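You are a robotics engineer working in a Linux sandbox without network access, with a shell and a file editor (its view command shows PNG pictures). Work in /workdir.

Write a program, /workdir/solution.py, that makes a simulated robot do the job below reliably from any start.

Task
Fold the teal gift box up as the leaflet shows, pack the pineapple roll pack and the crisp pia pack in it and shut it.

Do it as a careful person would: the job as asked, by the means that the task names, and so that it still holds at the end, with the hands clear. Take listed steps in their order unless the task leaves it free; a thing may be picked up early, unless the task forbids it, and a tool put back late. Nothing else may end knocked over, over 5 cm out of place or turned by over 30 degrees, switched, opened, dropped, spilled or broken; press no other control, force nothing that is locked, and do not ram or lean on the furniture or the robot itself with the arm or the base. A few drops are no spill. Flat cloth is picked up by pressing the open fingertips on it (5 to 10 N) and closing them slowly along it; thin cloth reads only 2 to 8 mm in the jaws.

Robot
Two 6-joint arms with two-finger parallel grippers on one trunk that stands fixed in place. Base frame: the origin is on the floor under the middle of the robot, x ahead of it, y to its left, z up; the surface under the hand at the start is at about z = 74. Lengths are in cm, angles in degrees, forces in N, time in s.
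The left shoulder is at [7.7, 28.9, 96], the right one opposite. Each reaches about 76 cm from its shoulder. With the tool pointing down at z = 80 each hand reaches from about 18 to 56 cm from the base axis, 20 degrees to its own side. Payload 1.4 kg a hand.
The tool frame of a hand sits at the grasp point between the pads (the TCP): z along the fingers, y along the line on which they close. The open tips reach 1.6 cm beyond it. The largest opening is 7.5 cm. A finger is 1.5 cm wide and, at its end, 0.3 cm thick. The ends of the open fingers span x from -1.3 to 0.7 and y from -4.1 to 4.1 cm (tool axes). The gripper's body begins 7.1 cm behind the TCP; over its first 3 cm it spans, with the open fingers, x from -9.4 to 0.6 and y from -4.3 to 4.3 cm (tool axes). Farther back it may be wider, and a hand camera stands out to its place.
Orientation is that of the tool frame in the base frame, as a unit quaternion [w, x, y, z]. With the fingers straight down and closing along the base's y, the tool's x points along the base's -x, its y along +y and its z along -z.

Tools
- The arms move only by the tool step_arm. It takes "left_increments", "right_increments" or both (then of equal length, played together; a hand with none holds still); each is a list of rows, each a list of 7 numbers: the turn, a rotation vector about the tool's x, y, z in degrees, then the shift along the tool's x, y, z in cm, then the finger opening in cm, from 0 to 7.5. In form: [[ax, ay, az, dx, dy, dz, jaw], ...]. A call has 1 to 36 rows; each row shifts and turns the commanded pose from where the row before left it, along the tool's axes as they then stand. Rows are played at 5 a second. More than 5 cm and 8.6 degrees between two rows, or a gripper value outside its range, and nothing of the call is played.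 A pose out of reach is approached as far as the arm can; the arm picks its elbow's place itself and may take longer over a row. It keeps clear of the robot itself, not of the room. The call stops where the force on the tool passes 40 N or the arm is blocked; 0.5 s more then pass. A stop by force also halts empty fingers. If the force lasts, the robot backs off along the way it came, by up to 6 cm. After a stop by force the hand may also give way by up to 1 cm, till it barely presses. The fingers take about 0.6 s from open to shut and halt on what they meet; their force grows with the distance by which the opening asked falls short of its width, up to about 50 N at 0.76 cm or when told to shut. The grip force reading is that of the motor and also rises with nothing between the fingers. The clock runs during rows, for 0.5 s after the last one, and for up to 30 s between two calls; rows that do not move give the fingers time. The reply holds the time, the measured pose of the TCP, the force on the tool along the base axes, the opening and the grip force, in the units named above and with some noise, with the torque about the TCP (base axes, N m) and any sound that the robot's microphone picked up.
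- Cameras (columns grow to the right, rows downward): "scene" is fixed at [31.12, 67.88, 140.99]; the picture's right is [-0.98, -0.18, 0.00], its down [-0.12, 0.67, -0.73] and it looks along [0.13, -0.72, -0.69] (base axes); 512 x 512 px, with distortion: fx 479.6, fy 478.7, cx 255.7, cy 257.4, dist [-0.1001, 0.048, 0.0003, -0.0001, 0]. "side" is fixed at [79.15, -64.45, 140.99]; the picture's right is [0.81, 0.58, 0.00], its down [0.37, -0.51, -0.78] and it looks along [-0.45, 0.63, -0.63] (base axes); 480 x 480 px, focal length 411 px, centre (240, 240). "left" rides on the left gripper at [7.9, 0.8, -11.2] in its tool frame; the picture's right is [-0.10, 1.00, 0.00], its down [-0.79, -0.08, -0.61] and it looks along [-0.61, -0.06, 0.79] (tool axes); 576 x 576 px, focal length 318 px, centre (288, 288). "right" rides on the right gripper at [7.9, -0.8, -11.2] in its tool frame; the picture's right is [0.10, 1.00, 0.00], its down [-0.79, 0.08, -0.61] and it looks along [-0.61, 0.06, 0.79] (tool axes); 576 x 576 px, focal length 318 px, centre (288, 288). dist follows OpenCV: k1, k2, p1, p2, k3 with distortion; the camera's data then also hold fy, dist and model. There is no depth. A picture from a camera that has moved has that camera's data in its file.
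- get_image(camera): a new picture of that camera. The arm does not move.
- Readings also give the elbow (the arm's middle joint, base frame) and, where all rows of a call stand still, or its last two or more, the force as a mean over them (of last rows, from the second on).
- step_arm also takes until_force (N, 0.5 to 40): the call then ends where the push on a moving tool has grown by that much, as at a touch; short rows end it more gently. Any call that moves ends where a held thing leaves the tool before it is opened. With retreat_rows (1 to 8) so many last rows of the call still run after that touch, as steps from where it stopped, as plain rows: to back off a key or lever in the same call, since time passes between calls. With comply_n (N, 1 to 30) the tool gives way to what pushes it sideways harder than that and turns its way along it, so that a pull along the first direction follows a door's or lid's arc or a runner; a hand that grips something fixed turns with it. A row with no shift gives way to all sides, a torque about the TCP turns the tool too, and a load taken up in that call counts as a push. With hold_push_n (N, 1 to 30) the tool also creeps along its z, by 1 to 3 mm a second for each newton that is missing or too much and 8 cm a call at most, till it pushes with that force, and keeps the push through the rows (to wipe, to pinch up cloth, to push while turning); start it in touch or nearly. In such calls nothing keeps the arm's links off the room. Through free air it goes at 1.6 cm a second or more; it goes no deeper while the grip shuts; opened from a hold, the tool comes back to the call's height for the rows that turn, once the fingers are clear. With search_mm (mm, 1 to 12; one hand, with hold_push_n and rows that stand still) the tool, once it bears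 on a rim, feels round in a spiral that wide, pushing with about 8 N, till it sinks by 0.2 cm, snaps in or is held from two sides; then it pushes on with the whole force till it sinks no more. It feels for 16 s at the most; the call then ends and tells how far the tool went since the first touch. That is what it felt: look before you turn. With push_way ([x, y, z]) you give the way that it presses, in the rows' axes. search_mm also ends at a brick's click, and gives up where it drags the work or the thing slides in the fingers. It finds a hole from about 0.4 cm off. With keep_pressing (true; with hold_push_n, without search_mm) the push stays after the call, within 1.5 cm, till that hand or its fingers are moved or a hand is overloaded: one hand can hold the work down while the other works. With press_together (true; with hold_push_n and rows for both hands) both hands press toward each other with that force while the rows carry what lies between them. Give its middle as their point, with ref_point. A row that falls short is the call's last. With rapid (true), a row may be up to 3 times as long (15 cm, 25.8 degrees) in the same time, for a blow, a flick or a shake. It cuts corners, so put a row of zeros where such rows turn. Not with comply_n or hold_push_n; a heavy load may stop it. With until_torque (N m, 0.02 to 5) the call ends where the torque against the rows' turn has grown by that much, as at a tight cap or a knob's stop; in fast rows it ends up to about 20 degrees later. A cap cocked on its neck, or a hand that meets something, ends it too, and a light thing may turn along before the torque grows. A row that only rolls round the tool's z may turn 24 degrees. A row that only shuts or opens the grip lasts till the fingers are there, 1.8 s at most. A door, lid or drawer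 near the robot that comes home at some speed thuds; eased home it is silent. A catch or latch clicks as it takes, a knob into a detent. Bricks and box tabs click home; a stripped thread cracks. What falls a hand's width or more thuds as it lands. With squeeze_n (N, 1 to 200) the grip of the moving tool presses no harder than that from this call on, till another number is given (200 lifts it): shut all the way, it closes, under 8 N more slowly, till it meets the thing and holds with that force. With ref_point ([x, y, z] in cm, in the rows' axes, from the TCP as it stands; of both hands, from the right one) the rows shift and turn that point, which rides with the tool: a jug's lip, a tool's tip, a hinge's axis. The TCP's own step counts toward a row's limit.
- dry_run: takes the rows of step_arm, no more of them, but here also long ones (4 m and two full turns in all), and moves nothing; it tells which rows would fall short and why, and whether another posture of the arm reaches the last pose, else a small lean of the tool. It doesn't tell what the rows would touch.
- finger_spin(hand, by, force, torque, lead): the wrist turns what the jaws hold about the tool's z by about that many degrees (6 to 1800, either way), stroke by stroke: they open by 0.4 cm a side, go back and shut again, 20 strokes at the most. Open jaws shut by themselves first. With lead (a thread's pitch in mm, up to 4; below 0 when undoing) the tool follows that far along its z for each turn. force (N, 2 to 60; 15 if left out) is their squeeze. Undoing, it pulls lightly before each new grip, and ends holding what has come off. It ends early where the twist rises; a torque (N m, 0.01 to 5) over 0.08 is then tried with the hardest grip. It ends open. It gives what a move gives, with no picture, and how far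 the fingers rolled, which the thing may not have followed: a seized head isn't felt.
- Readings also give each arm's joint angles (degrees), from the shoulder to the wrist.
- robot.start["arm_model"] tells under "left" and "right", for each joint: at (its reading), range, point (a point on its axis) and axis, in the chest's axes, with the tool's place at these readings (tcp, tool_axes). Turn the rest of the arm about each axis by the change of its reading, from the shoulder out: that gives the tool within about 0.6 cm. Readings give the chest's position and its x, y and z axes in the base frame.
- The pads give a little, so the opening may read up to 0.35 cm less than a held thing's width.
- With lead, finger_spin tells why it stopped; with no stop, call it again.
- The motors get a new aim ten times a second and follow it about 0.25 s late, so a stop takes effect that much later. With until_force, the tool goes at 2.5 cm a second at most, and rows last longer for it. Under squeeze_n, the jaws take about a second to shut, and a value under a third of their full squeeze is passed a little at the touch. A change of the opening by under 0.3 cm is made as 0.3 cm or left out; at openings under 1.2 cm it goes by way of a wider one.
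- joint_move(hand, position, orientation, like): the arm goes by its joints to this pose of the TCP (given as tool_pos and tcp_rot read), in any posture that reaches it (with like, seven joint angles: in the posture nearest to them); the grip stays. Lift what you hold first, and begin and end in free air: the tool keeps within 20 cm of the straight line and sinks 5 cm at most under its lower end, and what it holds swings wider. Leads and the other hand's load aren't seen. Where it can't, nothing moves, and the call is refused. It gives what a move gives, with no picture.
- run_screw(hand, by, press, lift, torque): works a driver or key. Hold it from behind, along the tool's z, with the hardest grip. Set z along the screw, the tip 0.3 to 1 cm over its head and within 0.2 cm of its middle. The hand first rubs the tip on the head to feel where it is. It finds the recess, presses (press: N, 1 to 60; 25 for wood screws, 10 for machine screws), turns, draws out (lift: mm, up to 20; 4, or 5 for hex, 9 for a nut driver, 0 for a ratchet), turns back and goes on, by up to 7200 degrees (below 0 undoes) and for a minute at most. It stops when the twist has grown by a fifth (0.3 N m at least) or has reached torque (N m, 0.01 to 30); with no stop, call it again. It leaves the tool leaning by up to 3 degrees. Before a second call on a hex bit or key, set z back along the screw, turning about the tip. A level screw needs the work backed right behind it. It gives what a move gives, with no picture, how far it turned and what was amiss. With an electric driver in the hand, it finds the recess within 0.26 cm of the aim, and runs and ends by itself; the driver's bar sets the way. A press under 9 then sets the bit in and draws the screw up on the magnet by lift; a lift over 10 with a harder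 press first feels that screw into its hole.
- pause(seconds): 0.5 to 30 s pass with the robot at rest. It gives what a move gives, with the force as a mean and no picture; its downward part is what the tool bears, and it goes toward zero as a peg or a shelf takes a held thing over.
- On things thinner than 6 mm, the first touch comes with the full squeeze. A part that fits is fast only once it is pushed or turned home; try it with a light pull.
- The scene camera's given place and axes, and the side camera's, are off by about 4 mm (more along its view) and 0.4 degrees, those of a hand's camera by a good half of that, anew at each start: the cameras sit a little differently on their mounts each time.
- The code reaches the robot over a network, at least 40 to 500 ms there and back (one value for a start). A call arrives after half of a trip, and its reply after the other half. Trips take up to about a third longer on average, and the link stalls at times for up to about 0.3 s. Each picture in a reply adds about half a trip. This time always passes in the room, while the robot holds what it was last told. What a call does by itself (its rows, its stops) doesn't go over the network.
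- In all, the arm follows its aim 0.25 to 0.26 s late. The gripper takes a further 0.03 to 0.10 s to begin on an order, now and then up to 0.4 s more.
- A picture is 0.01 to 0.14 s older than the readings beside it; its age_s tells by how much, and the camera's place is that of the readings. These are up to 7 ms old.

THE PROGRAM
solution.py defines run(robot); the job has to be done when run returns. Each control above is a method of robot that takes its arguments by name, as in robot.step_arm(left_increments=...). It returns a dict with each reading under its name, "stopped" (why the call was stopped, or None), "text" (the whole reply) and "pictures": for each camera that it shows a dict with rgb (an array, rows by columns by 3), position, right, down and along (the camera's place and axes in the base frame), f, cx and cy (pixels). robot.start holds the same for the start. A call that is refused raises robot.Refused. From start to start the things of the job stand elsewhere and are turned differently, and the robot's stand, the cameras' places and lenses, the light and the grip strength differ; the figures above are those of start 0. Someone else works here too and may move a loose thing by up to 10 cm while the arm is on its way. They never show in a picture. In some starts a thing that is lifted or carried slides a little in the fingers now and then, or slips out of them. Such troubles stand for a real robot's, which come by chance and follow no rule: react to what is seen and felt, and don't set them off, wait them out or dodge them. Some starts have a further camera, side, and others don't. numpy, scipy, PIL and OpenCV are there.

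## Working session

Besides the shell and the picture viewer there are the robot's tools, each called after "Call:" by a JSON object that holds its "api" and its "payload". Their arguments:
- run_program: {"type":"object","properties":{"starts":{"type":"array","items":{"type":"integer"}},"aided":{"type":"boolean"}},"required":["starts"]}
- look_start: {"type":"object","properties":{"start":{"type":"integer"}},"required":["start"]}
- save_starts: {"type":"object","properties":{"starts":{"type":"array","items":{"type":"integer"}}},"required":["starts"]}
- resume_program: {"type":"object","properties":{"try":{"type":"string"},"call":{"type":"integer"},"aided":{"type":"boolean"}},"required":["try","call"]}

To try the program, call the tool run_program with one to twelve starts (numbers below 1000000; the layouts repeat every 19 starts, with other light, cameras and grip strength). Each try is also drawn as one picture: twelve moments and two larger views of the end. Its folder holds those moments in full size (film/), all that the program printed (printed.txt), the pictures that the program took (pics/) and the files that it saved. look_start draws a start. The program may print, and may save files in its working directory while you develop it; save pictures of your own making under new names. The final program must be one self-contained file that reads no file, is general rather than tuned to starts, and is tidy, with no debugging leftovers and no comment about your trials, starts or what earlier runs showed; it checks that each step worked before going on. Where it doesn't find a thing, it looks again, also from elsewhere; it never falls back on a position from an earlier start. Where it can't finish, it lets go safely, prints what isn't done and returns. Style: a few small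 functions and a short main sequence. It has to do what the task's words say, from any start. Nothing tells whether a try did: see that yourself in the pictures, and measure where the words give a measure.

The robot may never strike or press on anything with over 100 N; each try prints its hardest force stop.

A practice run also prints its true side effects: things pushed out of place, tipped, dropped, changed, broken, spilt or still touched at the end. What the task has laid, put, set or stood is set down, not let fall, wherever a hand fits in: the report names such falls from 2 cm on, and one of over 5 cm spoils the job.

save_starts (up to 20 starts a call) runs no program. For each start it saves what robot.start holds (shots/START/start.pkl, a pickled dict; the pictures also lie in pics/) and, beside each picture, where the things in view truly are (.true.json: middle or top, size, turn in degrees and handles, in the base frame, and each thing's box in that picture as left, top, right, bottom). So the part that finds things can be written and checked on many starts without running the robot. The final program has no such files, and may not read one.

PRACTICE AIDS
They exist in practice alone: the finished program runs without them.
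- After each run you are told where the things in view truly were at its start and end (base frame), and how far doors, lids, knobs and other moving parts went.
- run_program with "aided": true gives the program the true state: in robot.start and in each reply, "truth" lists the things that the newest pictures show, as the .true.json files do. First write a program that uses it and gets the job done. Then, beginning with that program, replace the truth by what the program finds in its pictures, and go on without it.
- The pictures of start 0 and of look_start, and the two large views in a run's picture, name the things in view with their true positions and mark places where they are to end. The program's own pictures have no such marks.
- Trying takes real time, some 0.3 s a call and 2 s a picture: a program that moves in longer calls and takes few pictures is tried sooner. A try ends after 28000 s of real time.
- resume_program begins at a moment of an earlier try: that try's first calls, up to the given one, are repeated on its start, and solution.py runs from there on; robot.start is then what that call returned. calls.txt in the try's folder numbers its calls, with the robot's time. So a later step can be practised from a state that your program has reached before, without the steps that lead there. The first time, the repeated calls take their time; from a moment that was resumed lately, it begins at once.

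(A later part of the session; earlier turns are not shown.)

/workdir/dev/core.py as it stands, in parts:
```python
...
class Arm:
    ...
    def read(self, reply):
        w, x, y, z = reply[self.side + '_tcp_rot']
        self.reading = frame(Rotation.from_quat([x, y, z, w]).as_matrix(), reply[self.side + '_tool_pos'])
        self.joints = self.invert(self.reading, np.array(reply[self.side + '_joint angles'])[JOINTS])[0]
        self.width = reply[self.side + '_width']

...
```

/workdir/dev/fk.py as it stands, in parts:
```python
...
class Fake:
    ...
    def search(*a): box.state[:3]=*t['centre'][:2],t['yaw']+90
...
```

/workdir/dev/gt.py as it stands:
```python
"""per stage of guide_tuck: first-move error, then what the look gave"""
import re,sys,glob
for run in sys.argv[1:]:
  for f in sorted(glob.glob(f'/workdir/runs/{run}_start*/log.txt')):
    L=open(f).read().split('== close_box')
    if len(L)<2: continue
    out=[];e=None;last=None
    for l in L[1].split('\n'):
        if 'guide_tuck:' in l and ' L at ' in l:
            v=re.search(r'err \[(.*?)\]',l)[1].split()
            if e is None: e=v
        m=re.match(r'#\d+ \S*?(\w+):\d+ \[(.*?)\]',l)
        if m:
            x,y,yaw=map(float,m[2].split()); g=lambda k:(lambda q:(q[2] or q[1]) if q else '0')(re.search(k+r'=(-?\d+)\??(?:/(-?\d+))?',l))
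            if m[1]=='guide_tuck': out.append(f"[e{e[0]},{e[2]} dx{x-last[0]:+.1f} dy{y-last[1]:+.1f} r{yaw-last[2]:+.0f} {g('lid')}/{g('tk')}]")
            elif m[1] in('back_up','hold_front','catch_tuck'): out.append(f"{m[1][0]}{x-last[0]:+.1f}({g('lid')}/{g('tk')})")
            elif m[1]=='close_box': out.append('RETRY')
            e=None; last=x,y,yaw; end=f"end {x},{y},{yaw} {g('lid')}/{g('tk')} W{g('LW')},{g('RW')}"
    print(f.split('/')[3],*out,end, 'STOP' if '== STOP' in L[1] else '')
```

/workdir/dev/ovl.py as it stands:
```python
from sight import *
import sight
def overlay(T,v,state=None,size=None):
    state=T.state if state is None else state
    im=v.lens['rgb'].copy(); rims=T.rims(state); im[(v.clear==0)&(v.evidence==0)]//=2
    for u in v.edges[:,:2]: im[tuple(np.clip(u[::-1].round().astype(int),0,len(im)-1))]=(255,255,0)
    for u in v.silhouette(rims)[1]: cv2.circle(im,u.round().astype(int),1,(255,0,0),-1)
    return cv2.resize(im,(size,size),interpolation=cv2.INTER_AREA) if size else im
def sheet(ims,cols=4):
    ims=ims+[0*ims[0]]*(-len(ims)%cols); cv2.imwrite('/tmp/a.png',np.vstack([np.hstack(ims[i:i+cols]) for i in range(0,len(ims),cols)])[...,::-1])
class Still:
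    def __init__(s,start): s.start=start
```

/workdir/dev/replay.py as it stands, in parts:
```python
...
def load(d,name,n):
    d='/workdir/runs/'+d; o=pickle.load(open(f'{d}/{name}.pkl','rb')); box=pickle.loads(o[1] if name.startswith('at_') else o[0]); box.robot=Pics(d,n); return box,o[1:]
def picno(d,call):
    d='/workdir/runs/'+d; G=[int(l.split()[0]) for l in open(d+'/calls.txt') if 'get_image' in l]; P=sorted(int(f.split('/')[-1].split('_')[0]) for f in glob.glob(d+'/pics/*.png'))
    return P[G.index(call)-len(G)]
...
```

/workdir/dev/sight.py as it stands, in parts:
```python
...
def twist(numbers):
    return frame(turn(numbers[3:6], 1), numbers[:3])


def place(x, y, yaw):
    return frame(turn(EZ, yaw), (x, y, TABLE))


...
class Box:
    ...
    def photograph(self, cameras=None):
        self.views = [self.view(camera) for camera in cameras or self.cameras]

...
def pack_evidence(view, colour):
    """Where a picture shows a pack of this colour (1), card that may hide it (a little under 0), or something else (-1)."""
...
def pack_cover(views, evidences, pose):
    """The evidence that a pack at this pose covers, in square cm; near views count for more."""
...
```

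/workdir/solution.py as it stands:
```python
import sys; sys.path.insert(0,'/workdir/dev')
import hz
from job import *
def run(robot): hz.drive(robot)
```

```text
truly, at the end (base frame, cm): teal gift box right wall top middle [44.1, -8.3, 80.3], turned to 84.4 degrees (shut 90.0, open 0.0); teal gift box left wall top middle [43.0, 7.7, 80.3], turned to 84.5 degrees (shut 90.0, open 0.0); teal gift box right outer wall middle [44.2, -8.6, 77.2], turned to 89.6 degrees (shut 90.0, open 0.0); teal gift box right lid wing middle [44.1, -7.5, 77.8], turned to 89.7 degrees (shut 90.0, open 0.0); teal gift box left outer wall middle [43.0, 8.0, 77.2], turned to 89.6 degrees (shut 90.0, open 0.0); teal gift box right inner wall middle [44.1, -7.9, 77.3], turned to 94.8 degrees (shut 90.0, open 0.0); teal gift box left lid wing middle [43.1, 6.9, 77.8], turned to 90.0 degrees (shut 90.0, open 0.0); teal gift box left inner wall middle [43.1, 7.3, 77.3], turned to 94.8 degrees (shut 90.0, open 0.0); teal gift box lid middle [43.6, -0.3, 80.0], turned to 91.1 degrees (shut 90.0, open 0.0); teal gift box front wall middle [37.7, -0.7, 77.2], turned to 89.2 degrees (shut 90.0, open 0.0)
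truly, parts that move: teal gift box left inner wall turns from 90 (shut) to 0 (open) degrees: 0 at the start, 0 to 110 on the way, 94.8 at the end; teal gift box left wall top turns from 90 (shut) to 0 (open) degrees: 0 at the start, 0 to 98.3 on the way, 84.5 at the end; teal gift box left outer wall turns from 90 (shut) to 0 (open) degrees: -0 at the start, -0.1 to 90.4 on the way, 89.6 at the end; teal gift box left front ear turns from 90 (shut) to 0 (open) degrees: -0 at the start, -26.2 to 155.7 on the way, 89.5 at the end; teal gift box left back ear turns from 90 (shut) to 0 (open) degrees: 0 at the start, -23.7 to 154.5 on the way, 89.5 at the end; teal gift box right front ear turns from 90 (shut) to 0 (open) degrees: -0 at the start, -27.1 to 155.2 on the way, 89.5 at the end; teal gift box front wall turns from 90 (shut) to 0 (open) degrees: 0 at the start, 0 to 147.2 on the way, 89.2 at the end; teal gift box right outer wall turns from 90 (shut) to 0 (open) degrees: -0 at the start, -0.1 to 90.4 on the way, 89.6 at the end

start 134: the program ran to its end; ended at 928 s after 593 calls; force stops 0; side effects: gift pia broken; picture: runs/150_start134/film.png
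truly, at the start (base frame, cm): teal gift box middle [39.1, 0.3, 74.1], turned -118.0 degrees; pineapple roll pack middle [50.3, 37.1, 74.9], turned -175.0 degrees; teal gift box inside top [39.4, 0.2, 74.3], turned -118.0 degrees; crisp pia pack middle [29.6, -30.7, 74.9], turned 137.0 degrees; teal gift box right wall top middle [32.1, -12.7, 74.1], turned to 0.0 degrees (shut 90.0, open 0.0); teal gift box right inner wall middle [30.6, -15.7, 74.1], turned to 0.0 degrees (shut 90.0, open 0.0); teal gift box right outer wall middle [33.7, -9.7, 74.1], turned to -0.0 degrees (shut 90.0, open 0.0); teal gift box right front ear middle [26.3, -4.9, 74.1], turned to -0.0 degrees (shut 90.0, open 0.0); teal gift box right back ear middle [41.9, -13.2, 74.1], turned to 0.0 degrees (shut 90.0, open 0.0); teal gift box front wall middle [31.2, 4.5, 74.1], turned to 0.0 degrees (shut 90.0, open 0.0); teal gift box back wall middle [47.0, -3.9, 74.1], turned to -0.0 degrees (shut 90.0, open 0.0); teal gift box right lid wing middle [50.4, -16.4, 74.1], turned to 0.0 degrees (shut 90.0, open 0.0); teal gift box lid middle [54.7, -8.0, 74.1], turned to -0.0 degrees (shut 90.0, open 0.0); teal gift box left outer wall middle [44.4, 10.4, 74.1], turned to -0.0 degrees (shut 90.0, open 0.0); teal gift box left front ear middle [36.3, 13.9, 74.1], turned to -0.0 degrees (shut 90.0, open 0.0); teal gift box left back ear middle [51.8, 5.6, 74.1], turned to 0.0 degrees (shut 90.0, open 0.0)
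truly, at the end (base frame, cm): teal gift box middle [41.8, 0.7, 74.1], turned -88.0 degrees; pineapple roll pack middle [42.5, 1.0, 75.2], turned -178.0 degrees; teal gift box inside top [42.2, 0.7, 74.3], turned -88.0 degrees; crisp pia pack middle [38.0, -38.3, 74.9], turned -171.0 degrees; teal gift box left lid wing middle [46.9, 10.3, 86.1], turned to 12.5 degrees (shut 90.0, open 0.0); teal gift box right lid wing middle [48.1, -8.6, 86.1], turned to -0.5 degrees (shut 90.0, open 0.0); teal gift box left wall top middle [41.6, 8.7, 80.3], turned to 86.4 degrees (shut 90.0, open 0.0); teal gift box right wall top middle [42.1, -7.3, 80.3], turned to 87.6 degrees (shut 90.0, open 0.0); teal gift box left outer wall middle [41.6, 9.0, 77.2], turned to 89.5 degrees (shut 90.0, open 0.0); teal gift box tuck flap middle [47.7, 0.9, 94.4], turned to -1.0 degrees (shut 90.0, open 0.0); teal gift box left inner wall middle [41.6, 8.3, 77.3], turned to 92.9 degrees (shut 90.0, open 0.0); teal gift box right outer wall middle [42.1, -7.7, 77.2], turned to 89.5 degrees (shut 90.0, open 0.0); teal gift box right inner wall middle [42.1, -7.0, 77.3], turned to 91.7 degrees (shut 90.0, open 0.0); teal gift box lid middle [47.7, 0.9, 86.0], turned to 1.3 degrees (shut 90.0, open 0.0); teal gift box front wall middle [35.9, 0.5, 77.2], turned to 89.3 degrees (shut 90.0, open 0.0); teal gift box back wall middle [47.8, 0.9, 77.2], turned to 89.5 degrees (shut 90.0, open 0.0)
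truly, parts that move: teal gift box right wall top turns from 90 (shut) to 0 (open) degrees: 0 at the start, 0 to 98.2 on the way, 87.6 at the end; teal gift box right inner wall turns from 90 (shut) to 0 (open) degrees: 0 at the start, 0 to 108.6 on the way, 91.7 at the end; teal gift box right outer wall turns from 90 (shut) to 0 (open) degrees: -0 at the start, -0.1 to 90.4 on the way, 89.5 at the end; teal gift box right front ear turns from 90 (shut) to 0 (open) degrees: -0 at the start, -25.2 to 150.1 on the way, 89.5 at the end; teal gift box right back ear turns from 90 (shut) to 0 (open) degrees: 0 at the start, -23 to 159 on the way, 89.5 at the end; teal gift box front wall turns from 90 (shut) to 0 (open) degrees: 0 at the start, 0 to 147.1 on the way, 89.3 at the end; teal gift box back wall turns from 90 (shut) to 0 (open) degrees: -0 at the start, -0 to 146.5 on the way, 89.5 at the end; teal gift box right lid wing turns from 90 (shut) to 0 (open) degrees: 0 at the start, -5.1 to 6.4 on the way, -0.5 at the end
Trouble while trying to put the crisp pia pack in: the crisp pia pack has slipped out of the fingers
Trouble while trying to put the crisp pia pack in: the crisp pia pack has slipped out of the fingers
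Trouble while trying to put the crisp pia pack in: the crisp pia pack has slipped out of the fingers
Trouble while trying to put the crisp pia pack in: the crisp pia pack has slipped out of the fingers
STOP in fill could not put the crisp pia pack in

start 135: the program ran to its end; ended at 1242 s after 684 calls; force stops 0; side effects: none; picture: runs/150_start135/film.png
truly, at the start (base frame, cm): teal gift box middle [33.9, 9.9, 74.1], turned -100.0 degrees; pineapple roll pack middle [54.3, 34.4, 74.9], turned 66.0 degrees; teal gift box inside top [34.3, 9.9, 74.3], turned -100.0 degrees; crisp pia pack middle [30.1, -18.4, 74.9], turned -28.0 degrees; teal gift box right inner wall middle [30.7, -7.9, 74.1], turned to 0.0 degrees (shut 90.0, open 0.0); teal gift box right wall top middle [31.3, -4.6, 74.1], turned to 0.0 degrees (shut 90.0, open 0.0); teal gift box right outer wall middle [31.9, -1.3, 74.1], turned to -0.0 degrees (shut 90.0, open 0.0); teal gift box right back ear middle [40.7, -2.1, 74.1], turned to 0.0 degrees (shut 90.0, open 0.0); teal gift box right front ear middle [23.3, 1.0, 74.1], turned to -0.0 degrees (shut 90.0, open 0.0); teal gift box right lid wing middle [49.8, -2.5, 74.1], turned to 0.0 degrees (shut 90.0, open 0.0); teal gift box back wall middle [42.7, 8.3, 74.1], turned to -0.0 degrees (shut 90.0, open 0.0); teal gift box front wall middle [25.1, 11.5, 74.1], turned to 0.0 degrees (shut 90.0, open 0.0); teal gift box lid middle [51.4, 6.8, 74.1], turned to -0.0 degrees (shut 90.0, open 0.0); teal gift box left outer wall middle [35.9, 21.1, 74.1], turned to -0.0 degrees (shut 90.0, open 0.0); teal gift box left back ear middle [44.4, 18.8, 74.1], turned to 0.0 degrees (shut 90.0, open 0.0); teal gift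 box left front ear middle [27.1, 21.9, 74.1], turned to -0.0 degrees (shut 90.0, open 0.0)
truly, at the end (base frame, cm): teal gift box right wall top middle [41.7, -8.3, 80.2], turned to 90.6 degrees (shut 90.0, open 0.0); teal gift box left wall top middle [41.4, 7.7, 80.3], turned to 86.9 degrees (shut 90.0, open 0.0); teal gift box left outer wall middle [41.4, 8.1, 77.2], turned to 89.6 degrees (shut 90.0, open 0.0); teal gift box right outer wall middle [41.7, -8.6, 77.2], turned to 89.5 degrees (shut 90.0, open 0.0); teal gift box right lid wing middle [41.7, -7.4, 77.8], turned to 93.1 degrees (shut 90.0, open 0.0); teal gift box left inner wall middle [41.4, 7.3, 77.3], turned to 92.4 degrees (shut 90.0, open 0.0); teal gift box right inner wall middle [41.7, -7.9, 77.2], turned to 88.7 degrees (shut 90.0, open 0.0); teal gift box left lid wing middle [41.4, 6.7, 77.8], turned to 95.3 degrees (shut 90.0, open 0.0); teal gift box lid middle [41.6, -0.3, 80.0], turned to 91.0 degrees (shut 90.0, open 0.0); teal gift box front wall middle [35.6, -0.4, 77.2], turned to 89.2 degrees (shut 90.0, open 0.0); teal gift box back wall middle [47.4, -0.2, 77.2], turned to 91.2 degrees (shut 90.0, open 0.0)
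truly, parts that move: teal gift box right inner wall turns from 90 (shut) to 0 (open) degrees: 0 at the start, 0 to 107.7 on the way, 88.7 at the end; teal gift box right wall top turns from 90 (shut) to 0 (open) degrees: 0 at the start, 0 to 98.8 on the way, 90.6 at the end; teal gift box right outer wall turns from 90 (shut) to 0 (open) degrees: -0 at the start, -0.1 to 90.4 on the way, 89.5 at the end; teal gift box right back ear turns from 90 (shut) to 0 (open) degrees: 0 at the start, -23.1 to 158.3 on the way, 89.5 at the end; teal gift box right front ear turns from 90 (shut) to 0 (open) degrees: -0 at the start, -25.6 to 152.3 on the way, 89.5 at the end; teal gift box right lid wing turns from 90 (shut) to 0 (open) degrees: 0 at the start, -4.8 to 172 on the way, 93.1 at the end; teal gift box back wall turns from 90 (shut) to 0 (open) degrees: -0 at the start, -0 to 146.5 on the way, 91.2 at the end; teal gift box front wall turns from 90 (shut) to 0 (open) degrees: 0 at the start, 0 to 146.8 on the way, 89.2 at the end
```

```bash
cd /workdir; cp dev/merged_143.py solution.py; dev/py dev/gt.py 150 | sed -E 's/ dy[-+][0-9.]+ r[-+][0-9]+//g' | cut -c10-230; sed -n '/^def put_pack/,/^def fill/p' dev/job.py | head -42; grep -n "^==" runs/150_start134/log.txt | tail -3; grep -E "grip_gently|park:" runs/150_start134/log.txt | head -14 | cut -c1-150
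```

```text
124 c+0.6(6/99) h+0.0(5/99) [e-0.2,-0.4 dx-0.1 11/121] [e1.2,0.4 dx+0.0 27/123] [e0.9,0.6 dx+0.0 45/124] b-0.5(49/123) [e0.5,0.5 dx+0.1 63/123] end 41.7,-0.9,3.1 91/89 W92,92 
125 c+0.6(4/100) h+0.2(4/100) [e-0.1,0. dx+0.0 14/115] [e0.3,0.4 dx+0.2 26/116] b-0.4(31/116) [e0.2,0.8 dx+0.1 49/115] [e0.2,0.5 dx+0.1 67/113] end 44.0,0.2,-0.0 91/88 W101,92 
126 c+0.8(4/101) h+0.0(5/101) [e-0.,-0.8 dx-0.1 9/122] [e1.2,0.2 dx-0.2 28/120] [e1.,0.2 dx+0.0 45/126] b-0.5(48/125) [e0.7,0.3 dx+0.0 63/126] end 42.8,-0.1,6.1 91/88 W92,93 
127 c+0.8(5/99) h+0.1(5/99) [e-0.4,-0.4 dx+0.1 9/118] [e0.8,0.4 dx+0.0 23/121] [e1.,0.8 dx-0.2 43/127] b-0.2(45/125) [e0.5,0.6 dx+0.0 63/125] end 42.8,-0.2,2.0 91/88 W95,98 
128 c+0.6(6/103) h+0.1(6/102) [e-0.1,-0.6 dx-0.1 11/122] [e1.1,0.3 dx+0.1 28/122] [e0.8,0.4 dx+0.0 45/126] b-0.4(50/125) [e0.6,0.4 dx-0.1 65/124] end 42.3,-0.1,5.2 91/88 W92,94 
129 c+1.0(8/96) h+0.2(8/96) [e-0.2,-0.5 dx+0.0 10/118] [e1.,0.3 dx-0.1 25/120] [e1.4,1.3 dx-0.1 45/118] b-0.2(49/118) [e0.3,0.4 dx+0.0 65/117] end 43.1,-0.3,3.7 91/89 W92,92 
130 c+1.4(10/92) h+0.0(10/92) [e-0.7,-0.2 dx+0.7 23/109] [e0.,0. dx+0.0 31/114] b-0.1(31/118) [e0.4,0.5 dx+0.0 46/122] [e0.5,0.8 dx+0.0 68/117] end 43.7,-0.9,-1.1 91/90 W92,97 
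131 c+1.4(9/95) h+0.0(9/96) [e-0.2,-0.6 dx+0.0 12/123] [e0.9,0.3 dx+0.0 23/124] [e0.9,0.6 dx+0.0 45/127] b-0.5(47/125) [e0.5,0.4 dx+0.0 66/124] end 42.5,-1.4,2.2 91/89 W91,96 
132 c+2.1(11/96) h+0.0(11/95) [e0.2,-0.7 dx+0.0 11/126] [e1.,0.1 dx-0.2 21/127] [e1.3,0.5 dx-0.1 44/128] b-0.3(49/126) [e0.6,0.4 dx+0.0 61/127] end 44.3,-1.4,1.3 91/88 W95,95 
133 c+0.4(6/101) h+0.2(7/102) [e-0.2,0.3 dx-0.1 20/113] [e0.7,0.2 dx+0.0 27/120] [e0.9,0.7 dx+0.0 43/124] b-0.2(48/122) [e0.5,0.5 dx+0.1 63/123] end 43.4,-0.4,3.8 91/88 W90,91 
135 c+0.5(5/100) h+0.2(6/100) [e-0.1,-0.2 dx-0.1 13/117] [e1.,0.4 dx+0.1 28/120] [e1.8,2.3 dx+0.0 48/120] b-0.5(50/116) [e0.1,0.2 dx+0.1 64/117] end 42.2,-0.4,1.0 91/89 W96,93 
def put_pack(box, colour, level):
    """Set a pack down in the box, lengthwise and against the back wall, which leaves room for the tuck flap."""
    def at(x, y, z):
        return box.pose @ moved(grasp, x, hand.sign * y, z)

    def seen_grasp():
        held = fit_pack(box.views, colour, hand.true_pose() @ np.linalg.inv(grasp), freedom=[0], least=.15)
        if held is None:
            raise Trouble(f'the {PACKS[colour]} has slipped out of the fingers')
        return np.linalg.inv(held) @ hand.true_pose()

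    pack = seek_pack(box, colour)
    hand = box.hands['left' if pack[1, 3] > box['y'] else 'right']
    grasp = take_pack(box, hand, colour, pack, [(0, 38, 0), (0, 34, 0)])
    if not box.holds(hand.goal):
        hand.move(moved(hand.goal, z=1.5), at(-2, 20, 1.5), step=2.5, rest=2)
        box.photograph([hand.side])
        seen_grasp()
        hand.move(at(-2, 18, 3), at(-2, 16, 8.5), at(-2, 4, 8.5), step=2.5, rest=0)
    hand.move(at(-.6, 0, 7.6), step=2.5)
    hand.settle(.2, 2)
    box.look()
    grasp = blend(grasp, seen_grasp(), .6)
    hand.move(at(.1, 0, 7.2), at(.1, 0, level + 1.3), step=1)
    hand.move(at(.8, 0, level + .3), at(.8, 0, level - .1), step=.4, push=[EX, EX - EZ])
    hand.settle(.4, 1)
    hand.grip(6.4)
    hand.move(at(.4, 0, 7), at(-3, 0, 11), at(-3, 16, 13))
    withdraw(hand)
    box.look()


def fill(box, left, right):
247:== fold_sides after call 370 t=610.2
309:== fill after call 464 t=753.5
415:== STOP could not put the crisp pia pack in
  46 57.4 take_pack>grip_gently:141 R at [  5.9 -31.9   0.5] err [-0.  -0.1  0. ] w 6.00/0.0 F [1. 0. 2.] gap 0.6
  47 58.7 take_pack>grip_gently:141 R at [  5.8 -31.8   0.5] err [-0. -0.  0.] w 5.41/0.0 F [ 0. -1.  2.] gap 0.6
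  48 59.9 take_pack>grip_gently:142 R at [  5.8 -31.8   0.5] err [-0. -0.  0.] w 5.15/2.4 F [ 0. -1.  2.] gap 0.6
  49 62.5 park_packs>park:177 R at [ 17.9 -36.3   2.2] err [ 0.3 -0.3  0.3] w 5.14/2.0 F [-2.  1.  2.] gap 0.5
  50 64.2 park_packs>park:178 R at [ 17.3 -36.3   0.3] err [-0.3  0.  -0. ] w 5.15/2.8 F [-1.  0.  5.] gap 1.0
  51 66.0 park_packs>park:179 R at [ 16.9 -35.8   0.4] err [-0.4  0.6  0. ] w 7.46/0.0 F [-4.  3. 11.] gap 1.0
  65 82.3 take_pack>grip_gently:141 L at [-7.4 38.   0.6] err [0.1 0.1 0.2] w 6.00/0.0 F [ 0. -1.  2.] gap 1.1
  66 83.5 take_pack>grip_gently:141 L at [-7.4 38.   0.6] err [0.1 0.1 0.2] w 5.10/0.5 F [ 0. -1.  3.] gap 1.1
  67 84.9 take_pack>grip_gently:142 L at [-7.4 38.   0.6] err [0.1 0.1 0.2] w 4.74/2.3 F [-0. -0.  2.] gap 1.1
  68 87.0 park_packs>park:177 L at [-20.   34.4   1.5] err [-0.5 -0.1 -0.5] w 4.74/2.1 F [ 3.  0. -4.] gap 1.2
  69 88.8 park_packs>park:178 L at [-19.8  34.4   0.4] err [-0.3 -0.1 -0.2] w 4.77/2.3 F [ 1. -1.  4.] gap 0.9
  70 90.5 park_packs>park:179 L at [-19.8  34.4   0.2] err [-0.3 -0.2 -0.3] w 7.50/0.1 F [-0. -0.  2.] gap 0.8
  474 766.9 take_pack>grip_gently:141 L at [-1.5 39.3  0.7] err [0.4 0.2 0.2] w 5.95/0.1 F [-3.  1.  2.] gap 0.5
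  475 772.8 take_pack>grip_gently:141 L at [-1.5 39.4  0.7] err [0.5 0.3 0.2] w 5.17/1.0 F [-2. -1.  2.] gap 0.5
```

```bash
cd /workdir; dev/ll 150 134 490 593 | grep -vE "back_off|withdraw" | cut -c1-150 | tail -62
```

```text
490 put_pack:533 L at [-2.2 16.1 13.8] err [0.1 0.1 0.1] w 6.40/0.0 F [3 -3 0] gap 0.2
#492 put_pack:535 [42 0.6 2.3] d[0.2 -0.1 0.3] q0.79 LT=81/86 LI=98/93 RT=81/88 RI=98/92 LW=12.
#495 packed:540 fit_pack yellow [42.7 0.6 74.3 2.3] true [42.5 1 75.2 -178 0]
#495 packed:540 fit_pack red None true [37.6 -39.6 74.9 180 0]
#499 seek_pack:126 find_pack red [38.1 -39.5 74 0] true [37.6 -39.6 74.9 180 0]
500 take_pack:150 R at [-5.7 -40.2 4.1] err [0 -0.3 0.1] w 7.50/0.0 F [0 0 3] gap 0.9
501 take_pack:152 R at [-5.4 -40 4.1] err [0.3 0 0.1] w 7.50/0.0 F [0 0 3] gap 1.2
502 take_pack:152 R at [-5.7 -40 3.9] err [-0.1 -0.1 0] w 7.50/0.1 F [2 1 0] gap 1.6
#503 take_pack:154 fit_pack red [37.6 -39.6 74 6.7] true [37.6 -39.6 74.9 180 0]
504 take_pack:156 R at [-5.9 -40.2 0.6] err [0.2 -0.2 0.1] w 7.50/0.0 F [0 0 2] gap 1.0
505 grip_gently:141 R at [-6 -40.2 0.5] err [0.1 -0.2 0.1] w 6.00/0.1 F [1 1 2] gap 0.9
506 grip_gently:141 R at [-6 -40.2 0.5] err [0.1 -0.2 0.1] w 5.41/0.6 F [0 0 2] gap 0.9
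507 grip_gently:142 R at [-5.8 -40.2 0.6] err [0.3 -0.2 0.1] w 5.14/0.0 F [0 0 1] gap 1.1
! #507 grip_gently:142 stopped in row 2 (right hand): the held thing left the tool; the commanded pose is now the measured one []
508 grip_gently:142 L at [-7.2 24.8 22.9] err [-0.1 0.1 -0.1] w 7.30/0.2 F [-2 -1 -2] gap 0.4
509 put_pack:521 R at [-1.8 -19.7 2.2] err [0 0.3 0.1] w 5.14/0.0 F [-2 -1 2] gap 0.3
#510 seen_grasp:512 fit_pack red None true [37.9 -39.3 74.9 -173 0]
#517 fill:546 [42 0.6 2.2] d[0.2 -0.1 0.2] q0.79 LT=81/86 LI=98/93 RT=81/88 RI=98/92 LW=13.
#520 packed:540 fit_pack red None true [37.9 -39.3 74.9 -173 0]
#524 seek_pack:126 find_pack red [38.2 -39.5 74 11.2] true [37.9 -39.3 74.9 -173 0]
525 take_pack:150 R at [-5.9 -40.1 3.7] err [-0.4 -0.2 -0.3] w 7.50/0.1 F [1 0 2] gap 0.4
526 take_pack:152 R at [-5.1 -39.7 4] err [0.3 0.3 0.1] w 7.50/0.1 F [0 0 -2] gap 1.8
527 take_pack:152 R at [-5.5 -39.9 3.9] err [0 0.1 0] w 7.50/0.1 F [3 -1 -2] gap 0.6
#528 take_pack:154 fit_pack red [37.9 -39.4 74 6.7] true [37.9 -39.3 74.9 -173 0]
529 take_pack:156 R at [-5.9 -39.8 0.3] err [-0.2 0.1 -0.1] w 7.50/0.0 F [-1 -2 2] gap 0.5
530 grip_gently:141 R at [-5.8 -39.8 0.4] err [-0.1 0.1 -0.1] w 6.00/0.1 F [-1 -1 2] gap 0.6
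531 grip_gently:141 R at [-5.9 -39.7 0.2] err [-0.2 0.1 -0.2] w 5.41/0.1 F [-1 0 2] gap 0.5
532 grip_gently:142 R at [-5.9 -39.7 0.2] err [-0.1 0.1 -0.2] w 5.10/0.0 F [0 -1 2] gap 0.5
533 put_pack:521 R at [-2.1 -19.7 1.9] err [0.1 0.3 0.2] w 5.10/0.0 F [-2 -2 2] gap 0.4
#534 seen_grasp:512 fit_pack red None true [38 -38.8 74.9 -172 0]
#541 fill:546 [42 0.6 2.2] d[0.2 -0.1 0.2] q0.79 LT=81/86 LI=98/93 RT=81/88 RI=98/92 LW=14.
#544 packed:540 fit_pack red None true [38 -38.8 74.9 -172 0]
#548 seek_pack:126 find_pack red [38.2 -39 74 8.4] true [38 -38.8 74.9 -172 0]
549 take_pack:150 R at [-5.9 -39.6 3.7] err [-0.4 -0.2 -0.3] w 7.50/0.1 F [0 0 1] gap 0.4
550 take_pack:152 R at [-5.2 -39.5 4.1] err [0.2 -0.1 0.2] w 7.50/0.0 F [-1 -1 -2] gap 1.8
551 take_pack:152 R at [-5.3 -39.5 4.1] err [0.1 -0.1 0.1] w 7.50/0.1 F [-2 0 1] gap 0.4
#552 take_pack:154 fit_pack red [38 -38.7 74 8.4] true [38 -38.8 74.9 -172 0]
553 take_pack:156 R at [-5.7 -38.9 0.5] err [-0.1 0.2 0] w 7.50/0.0 F [0 0 3] gap 0.7
554 grip_gently:141 R at [-5.6 -39 0.5] err [0 0.1 0] w 6.00/0.1 F [0 0 2] gap 0.7
555 grip_gently:141 R at [-5.7 -38.9 0.4] err [-0.1 0.2 -0.1] w 5.41/0.0 F [0 0 1] gap 0.6
556 grip_gently:142 R at [-5.7 -39 0.4] err [0 0.1 -0.1] w 5.10/0.1 F [0 0 3] gap 0.6
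557 put_pack:521 R at [-2.1 -19.8 1.9] err [0 0.2 0.1] w 5.10/0.1 F [-2 -1 1] gap 0.3
#558 seen_grasp:512 fit_pack red None true [38 -38.3 74.9 -171 0]
#565 fill:546 [42 0.6 2.2] d[0.2 -0.1 0.2] q0.80 LT=81/86 LI=98/93 RT=81/88 RI=98/92 LW=14.
#568 packed:540 fit_pack red None true [38 -38.3 74.9 -171 0]
#572 seek_pack:126 find_pack red [38.3 -38.3 74 10.2] true [38 -38.3 74.9 -171 0]
573 take_pack:150 R at [-5.8 -38.9 3.9] err [-0.5 -0.1 0] w 7.50/0.0 F [1 -2 2] gap 0.6
574 take_pack:152 R at [-4.9 -38.8 4.1] err [0.4 0 0.2] w 7.50/0.0 F [-3 0 1] gap 0.9
575 take_pack:152 R at [-5 -38.9 3.9] err [0.3 -0.1 0] w 7.50/0.1 F [-2 1 0] gap 0.2
#576 take_pack:154 fit_pack red [37.9 -38.4 74 8.4] true [38 -38.3 74.9 -171 0]
577 take_pack:156 R at [-6.1 -38.8 0.3] err [-0.3 0 -0.1] w 7.50/0.0 F [1 0 3] gap 0.6
578 take_pack:157 R at [-5.4 -39 0.6] err [0.4 -0.2 0.2] w 7.50/0.0 F [-2 1 2] gap 0.6
579 grip_gently:141 R at [-5.3 -39 0.7] err [0.4 -0.2 0.2] w 6.00/0.0 F [-1 0 1] gap 0.6
580 grip_gently:141 R at [-5.3 -39.1 0.6] err [0.4 -0.2 0.2] w 5.41/0.1 F [-1 0 3] gap 0.5
581 grip_gently:142 R at [-5.3 -39.1 0.7] err [0.5 -0.2 0.2] w 5.10/0.0 F [-2 1 2] gap 0.5
582 put_pack:521 R at [-1.5 -19.8 2.4] err [0.2 0.2 0.2] w 5.10/0.1 F [-2 -2 1] gap 0.4
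#583 seen_grasp:512 fit_pack red None true [38 -38.3 74.9 -171 0]
#590 fill:546 [42 0.6 2.2] d[0.2 -0.1 0.2] q0.79 LT=81/86 LI=98/93 RT=81/88 RI=98/92 LW=14.
#593 packed:540 fit_pack red None true [38 -38.3 74.9 -171 0]
== STOP could not put the crisp pia pack in
```

```bash
cd /workdir; ls runs/150_start134; sed -n 503,510p runs/150_start134/calls.txt | cut -c1-400; cat > dev/pg.py <<'E'
"""all pack grips in harness logs: widths/forces, yaw error of the fit, what the pack did"""
import re,sys,glob
import numpy as np
for run in sys.argv[1:]:
  for f in sorted(glob.glob(f'/workdir/runs/{run}_start*/log.txt')):
    L=open(f).read().split('\n'); o=[]
    for i,l in enumerate(L):
        m=re.search(r'take_pack:\d+ fit_pack (\w+) \[(.*?)\] true \[(.*?)\]',l)
        if m:
            e,t=[np.array(g.split(),float) for g in m.groups()[1:]]
            w=[re.search(r' w (\S+)',k)[1] for k in L[i+1:i+9] if 'grip_gently' in k and ' w ' in k][1:3]
            o.append(f"{m[1][0]} r{(e[3]-t[3]+90)%180-90:+.0f} {' '.join(w)}"+(' LEFT' if any('held thing' in k for k in L[i+1:i+9]) else ''))
    print(f.split('/')[3],' | '.join(sorted(o,key=lambda s:s[0])))
E
dev/py dev/pg.py 141 144 150
```

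```text
at_fill.pkl
at_fold_ears.pkl
at_fold_sides.pkl
at_lift_flaps.pkl
at_park_packs.pkl
at_raise_walls.pkl
at_set_up.pkl
at_survey.pkl
calls.txt
film
film.png
kin.pkl
log.txt
pics
pre107.pkl
pre11.pkl
pre113.pkl
pre129.pkl
pre134.pkl
pre14.pkl
pre146.pkl
pre153.pkl
pre167.pkl
pre17.pkl
pre181.pkl
pre187.pkl
pre197.pkl
pre20.pkl
pre203.pkl
pre215.pkl
pre221.pkl
pre23.pkl
pre235.pkl
pre244.pkl
pre257.pkl
pre26.pkl
pre262.pkl
pre275.pkl
pre284.pkl
pre293.pkl
pre304.pkl
pre316.pkl
pre325.pkl
pre335.pkl
pre346.pkl
pre358.pkl
pre367.pkl
pre377.pkl
pre385.pkl
pre394.pkl
pre400.pkl
pre406.pkl
pre419.pkl
pre429.pkl
pre437.pkl
pre442.pkl
pre448.pkl
pre461.pkl
pre482.pkl
pre492.pkl
pre517.pkl
pre541.pkl
pre565.pkl
pre590.pkl
pre6.pkl
pre76.pkl
pre81.pkl
pre91.pkl
pre96.pkl
printed.txt
solution.py
503 809.0 s get_image
504 811.2 s step_arm
505 812.5 s step_arm
506 813.7 s step_arm
507 815.2 s step_arm
508 816.1 s step_arm
509 819.3 s step_arm
510 819.5 s get_image
141_start10 r r-0 5.40/0.0 5.13/2.8 | y r+0 5.11/0.5 4.75/2.4
141_start11 r r+1 5.40/0.1 5.15/2.5 | y r+0 5.11/0.9 4.75/2.3
141_start15 r r-0 5.40/0.0 5.15/2.7 | y r+0 5.12/1.0 4.84/1.4
141_start18 r r+0 5.41/0.1 5.18/3.8 | y r+0 5.12/0.1 4.85/1.3
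141_start37 r r-1 5.40/0.1 5.18/4.0 | y r+1 5.14/0.4 4.85/1.5
141_start4 r r+0 5.36/0.1 5.12/3.0 | y r-0 5.12/0.0 4.84/1.2
141_start47 r r-1 5.40/0.1 5.15/2.4 | y r-1 5.12/0.9 4.83/0.9
141_start55 r r-0 5.40/0.1 5.14/2.5 | y r+1 5.12/0.4 4.83/0.8
141_start56 r r+0 5.40/0.0 5.20/4.2 | y r-0 5.12/0.0 4.82/0.9
141_start6 r r-0 5.40/0.1 5.14/2.1 | y r-1 5.16/3.0 4.80/2.3 LEFT
144_start113 r r-2 5.40/0.1 | r r+0 5.40/0.1 5.21/4.7 LEFT | r r+0 5.40/0.0 5.13/2.4 | y r-1 5.16/0.2 4.89/0.9 LEFT | y r+0 5.13/0.9 4.83/1.9
144_start114 r r+0 5.39/0.0 5.15/2.2 | r r+0 5.39/0.1 5.15/2.1 | y r-0 5.10/0.6 4.84/1.2 | y r-1 5.17/2.2 4.88/1.5
144_start119 r r-0 5.39/0.1 5.14/2.2 | r r+0 5.39/0.1 5.14/1.7 | y r-0 5.11/0.9 4.83/1.0 | y r-1 5.11/1.2 4.83/1.0
150_start124 r r-0 5.40/0.0 5.15/2.6 | r r+0 5.40/0.0 5.15/2.7 | y r-0 5.11/0.1 4.75/1.5 | y r-0 5.18/0.0 4.93/0.3
150_start125 r r-0 5.39/0.1 5.14/2.2 | r r+1 5.39/0.2 5.14/3.2 | y r+1 5.11/0.3 4.83/1.5 LEFT | y r+0 5.11/0.3 4.83/1.7
150_start126 r r+1 5.40/0.0 5.14/2.8 | r r+0 5.35/0.0 5.10/3.0 | y r+1 5.10/0.3 4.83/1.1 | y r+5  | y r-0 5.12/1.1 4.85/0.8
150_start127 r r-0 5.41/0.1 5.15/3.0 | r r+0 5.41/0.1 5.13/2.6 | y r-1 5.11/1.6 4.83/1.5 | y r-0 5.13/0.9 4.85/1.5
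150_start128 r r+0 5.40/0.0 5.13/1.9 | r r+5 5.40/0.0 5.19/6.2 | y r-0 5.16/2.9 4.89/2.5 LEFT | y r+0 5.10/0.2 4.74/1.5
150_start129 r r-0 5.40/0.1 5.15/2.5 | r r-1 5.40/0.1 5.15/2.4 | y r+0  | y r+1 5.11/0.3 4.82/1.2 | y r+0 5.09/0.3 4.73/1.7
150_start130 r r-0 5.41/0.1 5.15/2.6 | r r+1 5.41/0.0 5.13/2.6 | y r-0 5.12/0.9 4.74/1.8 | y r+0 5.15/0.0 4.78/1.8
150_start131 r r-27 5.40/0.1 5.14/2.2 | r r-0 5.40/0.1 5.14/2.2 | r r-0 5.40/0.1 5.14/1.6 | y r-1 5.12/0.4 4.83/1.2 | y r-4 5.16/0.1 4.88/1.4
150_start132 r r-1 5.40/0.0 5.14/3.3 | r r+0 5.40/0.0 5.14/2.5 | y r-2 5.14/0.2 4.85/1.7 | y r+0  | y r-1 5.11/0.4 4.74/1.1
150_start133 r r+0 5.40/0.1 5.13/1.9 | r r+0 5.40/0.0 5.13/2.0 | y r-0 5.17/2.8 4.90/2.5 | y r-1 5.21/0.1 4.94/1.4
150_start134 r r-1 5.41/0.0 5.15/2.4 | r r+7 5.41/0.6 5.14/0.0 LEFT | r r-0 5.41/0.1 5.10/0.0 | r r+0 5.41/0.0 5.10/0.1 | r r-1 5.41/0.1 5.10/0.0 | y r+0 5.10/0.5 4.74/2.3 | y r+0 5.17/1.0 4.80/1.2
150_start135 r r-1 5.41/0.0 5.15/2.4 | r r-1 5.41/0.0 5.12/1.7 | y r+1 5.12/0.9 4.82/1.3 | y r+1 5.12/0.2 4.82/1.1
```

```bash
cd /workdir
sed -n '/^def pack_/,$p' dev/sight.py | head -70; cat dev/replay.py; grep -hE "take_pack:154|seek_pack" runs/150_start{128,131,126}/log.txt | grep -B1 -E "take_pack" | grep -v "^--" | sed -E 's/ +/ /g; s/[a-z_]*>//' | cut -c1-120
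```

```text
def pack_evidence(view, colour):
    """Where a picture shows a pack of this colour (1), card that may hide it (a little under 0), or something else (-1)."""
    warm, purple = view.red / view.green, view.red * view.blue / view.green ** 2
    shown = (purple < .75) & (warm > .92) if colour == 'yellow' else (purple > 1.3) & (warm > 1.3)
    shown = cv2.medianBlur(shown.astype(np.uint8), 3)
    evidence = np.minimum(view.evidence, -.4 * view.evidence)
    for contour in cv2.findContours(shown, cv2.RETR_EXTERNAL, cv2.CHAIN_APPROX_SIMPLE)[0]:
        cv2.fillConvexPoly(evidence, cv2.convexHull(contour), 1)
    return evidence


def pack_cover(views, evidences, pose):
    """The evidence that a pack at this pose covers, in square cm; near views count for more."""
    covered = []
    for view, evidence in zip(views, evidences):
        pixels, depths = view.project(apply(pose, PACK_CORNERS))
        mask = cv2.fillConvexPoly(np.zeros(evidence.shape, np.uint8), cv2.convexHull((8 * pixels).astype(np.int32)), 1, shift=3)
        covered.append(evidence[mask > 0] * (depths.min() > 3) * 25 * depths.mean() / view.lens['f'] ** 2)
    return np.hstack(covered)


def fit_pack(views, colour, pose, freedom=(5, 0, 1), least=.6):
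    """Shift and turn a pack's pose until it fits the pictures; None if they do not show it there."""
    evidences = [pack_evidence(view, colour) for view in views]
    for step in 2, 1, .6, .3, .15, .07:
        for unit in np.diag([.5, .5, .5, 5, 5, 12])[list(freedom)]:
            trials = [pose @ twist(count * step * unit) for count in (0, -1, 1, -2, 2, -3, 3)]
            pose = max(trials, key=lambda trial: pack_cover(views, evidences, trial).sum())
    covered = pack_cover(views, evidences, pose)
    return pose if covered.sum() > max(least * np.abs(covered).sum(), 6) else None


def find_pack(views, colour):
    """The pose of a pack that lies somewhere on the table, or None."""
    grid = np.mgrid[14:72:1., -62:63:1., TABLE + 1:TABLE + 2].transpose(1, 2, 3, 0)[:, :, 0]
    votes = sum(sample(np.maximum(pack_evidence(view, colour), -.3), view.project(grid)[0]) for view in views)
    x, y, _ = grid.reshape(-1, 3)[cv2.GaussianBlur(votes, (0, 0), 2).argmax()]
    return fit_pack(views, colour, place(x, y, 0), least=.45)
"""offline: a robot that serves a run's pictures from a given picture number on"""
import pickle,json,glob,sys
from job import *
from ovl import overlay,sheet
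np.set_printoptions(precision=2,suppress=True,linewidth=220)
class Pics:
    def __init__(s,d,n): s.d,s.n=d,n
    def get_image(s,camera):
        f=next(f for f in sorted(glob.glob(f'{s.d}/pics/*_{camera}.png'),key=lambda f:int(f.split('/')[-1].split('_')[0])) if int(f.split('/')[-1].split('_')[0])>=s.n)
        s.n=int(f.split('/')[-1].split('_')[0])+1; p=json.load(open(f[:-3]+'json')); p['rgb']=cv2.imread(f)[...,::-1].copy(); return {'pictures':{camera:p}}
def load(d,name,n):
    d='/workdir/runs/'+d; o=pickle.load(open(f'{d}/{name}.pkl','rb')); box=pickle.loads(o[1] if name.startswith('at_') else o[0]); box.robot=Pics(d,n); return box,o[1:]
def picno(d,call):
    d='/workdir/runs/'+d; G=[int(l.split()[0]) for l in open(d+'/calls.txt') if 'get_image' in l]; P=sorted(int(f.split('/')[-1].split('_')[0]) for f in glob.glob(d+'/pics/*.png'))
    return P[G.index(call)-len(G)]
def at(d,call):
    box,(a,k)=load(d,f'pre{call}',picno(d,call)); return box,a,k
def crop(box,v,size=320,r=17,state=None):
    im=overlay(box,v,state); m,z=v.project(apply(box.pose,(0,0,6))); r=int(min(r*v.lens['f']/z,len(im)//2)); m=np.clip(m,r,len(im)-r).astype(int)
    return cv2.resize(im[m[1]-r:m[1]+r,m[0]-r:m[0]+r],(size,size),interpolation=cv2.INTER_AREA)
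#40 seek_pack:126 find_pack red [ 42.8 -23.3 74. 23. ] true [ 43.2 -22.9 74.9 22. 0. ]
#44 take_pack:154 fit_pack red [ 42.7 -22.9 74. 22.2] true [ 43.2 -22.9 74.9 22. 0. ]
#60 seek_pack:126 find_pack yellow [ 61.2 29.8 74. -22.3] true [ 61.5 30.3 74.9 -22. 0. ]
#64 take_pack:154 fit_pack yellow [ 61.3 30. 74. -22.3] true [ 61.5 30.3 74.9 -22. 0. ]
#492 seek_pack:126 find_pack yellow [37.4 39.5 74. 0. ] true [37.7 39.8 74.9 0. 0. ]
#496 take_pack:154 fit_pack yellow [37.5 39.9 74. 0. ] true [37.7 39.8 74.9 0. 0. ]
#525 seek_pack:126 find_pack red [ 37.8 -39.3 74. 0. ] true [ 38.2 -39.4 74.9 1. 0. ]
#528 take_pack:154 fit_pack red [ 37.5 -39.4 74. 5.8] true [ 38.2 -39.4 74.9 1. 0. ]
#40 seek_pack:126 find_pack red [ 52.8 -19. 74. -82.2] true [ 52.5 -18.6 74.9 -82. 0. ]
#43 take_pack:154 fit_pack red [ 46.5 -20.8 74. -113.9] true [ 46. -20.3 74.9 -87. 0. ]
#48 seek_pack:126 find_pack red [ 46.5 -20.5 74. -86.4] true [ 46. -20.3 74.9 -87. 0. ]
#50 take_pack:154 fit_pack red [ 46.4 -20.6 74. 92.8] true [ 46. -20.3 74.9 -87. 0. ]
#66 seek_pack:126 find_pack yellow [36. 41. 74. 84.] true [ 35.7 41. 74.9 -96. 0. ]
#70 take_pack:154 fit_pack yellow [35.9 41.1 74. 83.2] true [ 35.7 41. 74.9 -96. 0. ]
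#513 seek_pack:126 find_pack yellow [ 37.2 38.8 74. -10.8] true [ 36.9 39.6 74.9 180. 0. ]
#517 take_pack:154 fit_pack yellow [37. 39.4 74. -3.7] true [ 36.9 39.6 74.9 180. 0. ]
#544 seek_pack:126 find_pack red [ 38.4 -39.4 74. -0.4] true [ 37.8 -39.5 74.9 180. 0. ]
#548 take_pack:154 fit_pack red [ 37.9 -40.2 74. -0.4] true [ 37.8 -39.5 74.9 180. 0. ]
#40 seek_pack:126 find_pack red [ 29.7 -30.8 74. -65.4] true [ 29.5 -30.9 74.9 -66. 0. ]
#44 take_pack:154 fit_pack red [ 29.5 -31. 74. -65.4] true [ 29.5 -30.9 74.9 -66. 0. ]
#61 seek_pack:126 find_pack yellow [ 53.5 29.1 74. -46.2] true [ 53.4 28.9 74.9 -47. 0. ]
#65 take_pack:154 fit_pack yellow [ 53.3 28.9 74. -46.2] true [ 53.4 28.9 74.9 -47. 0. ]
#496 seek_pack:126 find_pack yellow [38.1 39.9 74. 0.8] true [38. 39.8 74.9 0. 0. ]
#499 take_pack:154 fit_pack yellow [42.9 42.4 74. 9.4] true [42.9 42.1 74.9 4. 0. ]
#504 seek_pack:126 find_pack yellow [42.8 42.1 74. 3.6] true [42.9 42.1 74.9 4. 0. ]
#508 take_pack:154 fit_pack yellow [42.8 42. 74. 3.6] true [42.9 42.1 74.9 4. 0. ]
#535 seek_pack:126 find_pack red [ 37.7 -40.2 74. -0.8] true [ 37.5 -39.9 74.9 0. 0. ]
#539 take_pack:154 fit_pack red [ 37.6 -39.8 74. -0. ] true [ 37.5 -39.9 74.9 0. 0. ]
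```

```bash
cd /workdir; cat > dev/pf.py <<'E'
"""replays the close-up fits of take_pack with other searches"""
from replay import *
import re,time,os
from multiprocessing import Pool
def fit(views,colour,pose,units,steps,counts=(0,-1,1,-2,2,-3,3)):
    ev=[pack_evidence(v,colour) for v in views]
    for step in steps:
        for unit in units:
            pose=max([pose@twist(c*step*np.array(unit,float)) for c in counts],key=lambda t:pack_cover(views,ev,t).sum())
    return pose,pack_cover(views,ev,pose).sum()
U=np.diag([.5,.5,.5,5,5,12]); S=(2,1,.6,.3,.15,.07)
V={'now':(U[[5,0,1]],S),'xyr':(U[[0,1,5]],S),'yxr2':(U[[1,0,5]],(2,1,.6,.3,.3,.15,.15,.07)),'diag':([U[1],U[0],U[5],U[5]+1.2*U[1],U[5]-1.2*U[1]],S)}
def one(a):
    d,call,colour,init,true=a
    pre=max(int(f[3:-4]) for f in os.listdir('/workdir/runs/'+d) if f.startswith('pre') and f.endswith('.pkl') and int(f[3:-4])<call)
    box=load(d,f'pre{pre}' if call>100 else 'at_park_packs',picno(d,call))[0]; n=picno(d,call)
    cam=glob.glob(f'/workdir/runs/{d}/pics/{n:03d}_*.png')[0].split('_')[-1][:-4]; box.photograph([cam]); o=[]
    for k,v in V.items():
        p,s=fit(box.views,colour,place(init[0],init[1],init[3]),*v); o.append(((np.degrees(np.arctan2(p[1,0],p[0,0]))-true[3]+90)%180-90,s))
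    return d,call,colour,np.array(o)
jobs=[]
for run in sys.argv[1:]:
  for f in sorted(glob.glob(f'/workdir/runs/{run}_start*/log.txt')):
    last={}
    for l in open(f):
        m=re.search(r'#(\d+) \S+ (find|fit)_pack (\w+) \[(.*?)\] true \[(.*?)\]',l)
        if m:
            e,t=[np.array(g.split(),float) for g in m.groups()[3:]]
            if m[2]=='find': last[m[3]]=e
            elif 'take_pack' in l and np.linalg.norm(last[m[3]][:2]-t[:2])<2.5: jobs.append((f.split('/')[3],int(m[1]),m[3],last[m[3]],t))
R=Pool(2).map(one,jobs); A=np.array([r[3] for r in R])
for r in R:
    if np.abs(r[3][:,0]).max()>2.2: print(*r[:3],r[3][:,0].round(1),(r[3][:,1]-r[3][:,1].max()).round(1))
print(list(V),len(R),'rms',np.sqrt((A[:,:,0]**2).mean(0)),'max',np.abs(A[:,:,0]).max(0))
E
timeout 550 dev/py dev/pf.py 141 144 150
```

```text
141_start47 42 red [6.6 2.  2.  7.8] [-0.1 -3.8 -3.8  0. ]
150_start128 528 red [ 4.8 -1.  -1.  -0. ] [-4.4 -0.2 -0.2  0. ]
150_start131 517 yellow [-7.3 -4.6 -2.8  1.2] [-8.7 -5.6 -3.6  0. ]
150_start132 65 yellow [-0.6 -2.4 -2.4 -0.4] [-0.1 -2.9 -2.9  0. ]
150_start134 503 red [6.7 0.  0.  0.8] [-7.2 -0.  -0.   0. ]
150_start134 528 red [ 0.6 -3.  -3.  -0.4] [ 0.  -0.7 -0.6 -0.1]
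150_start134 576 red [-1.6 -2.4 -2.4 -1.6] [-0.  -0.1 -0.1  0. ]
['now', 'xyr', 'yxr2', 'diag'] 83 rms [1.55 0.96 0.84 1.04] max [7.32 4.56 3.   7.8 ]
```

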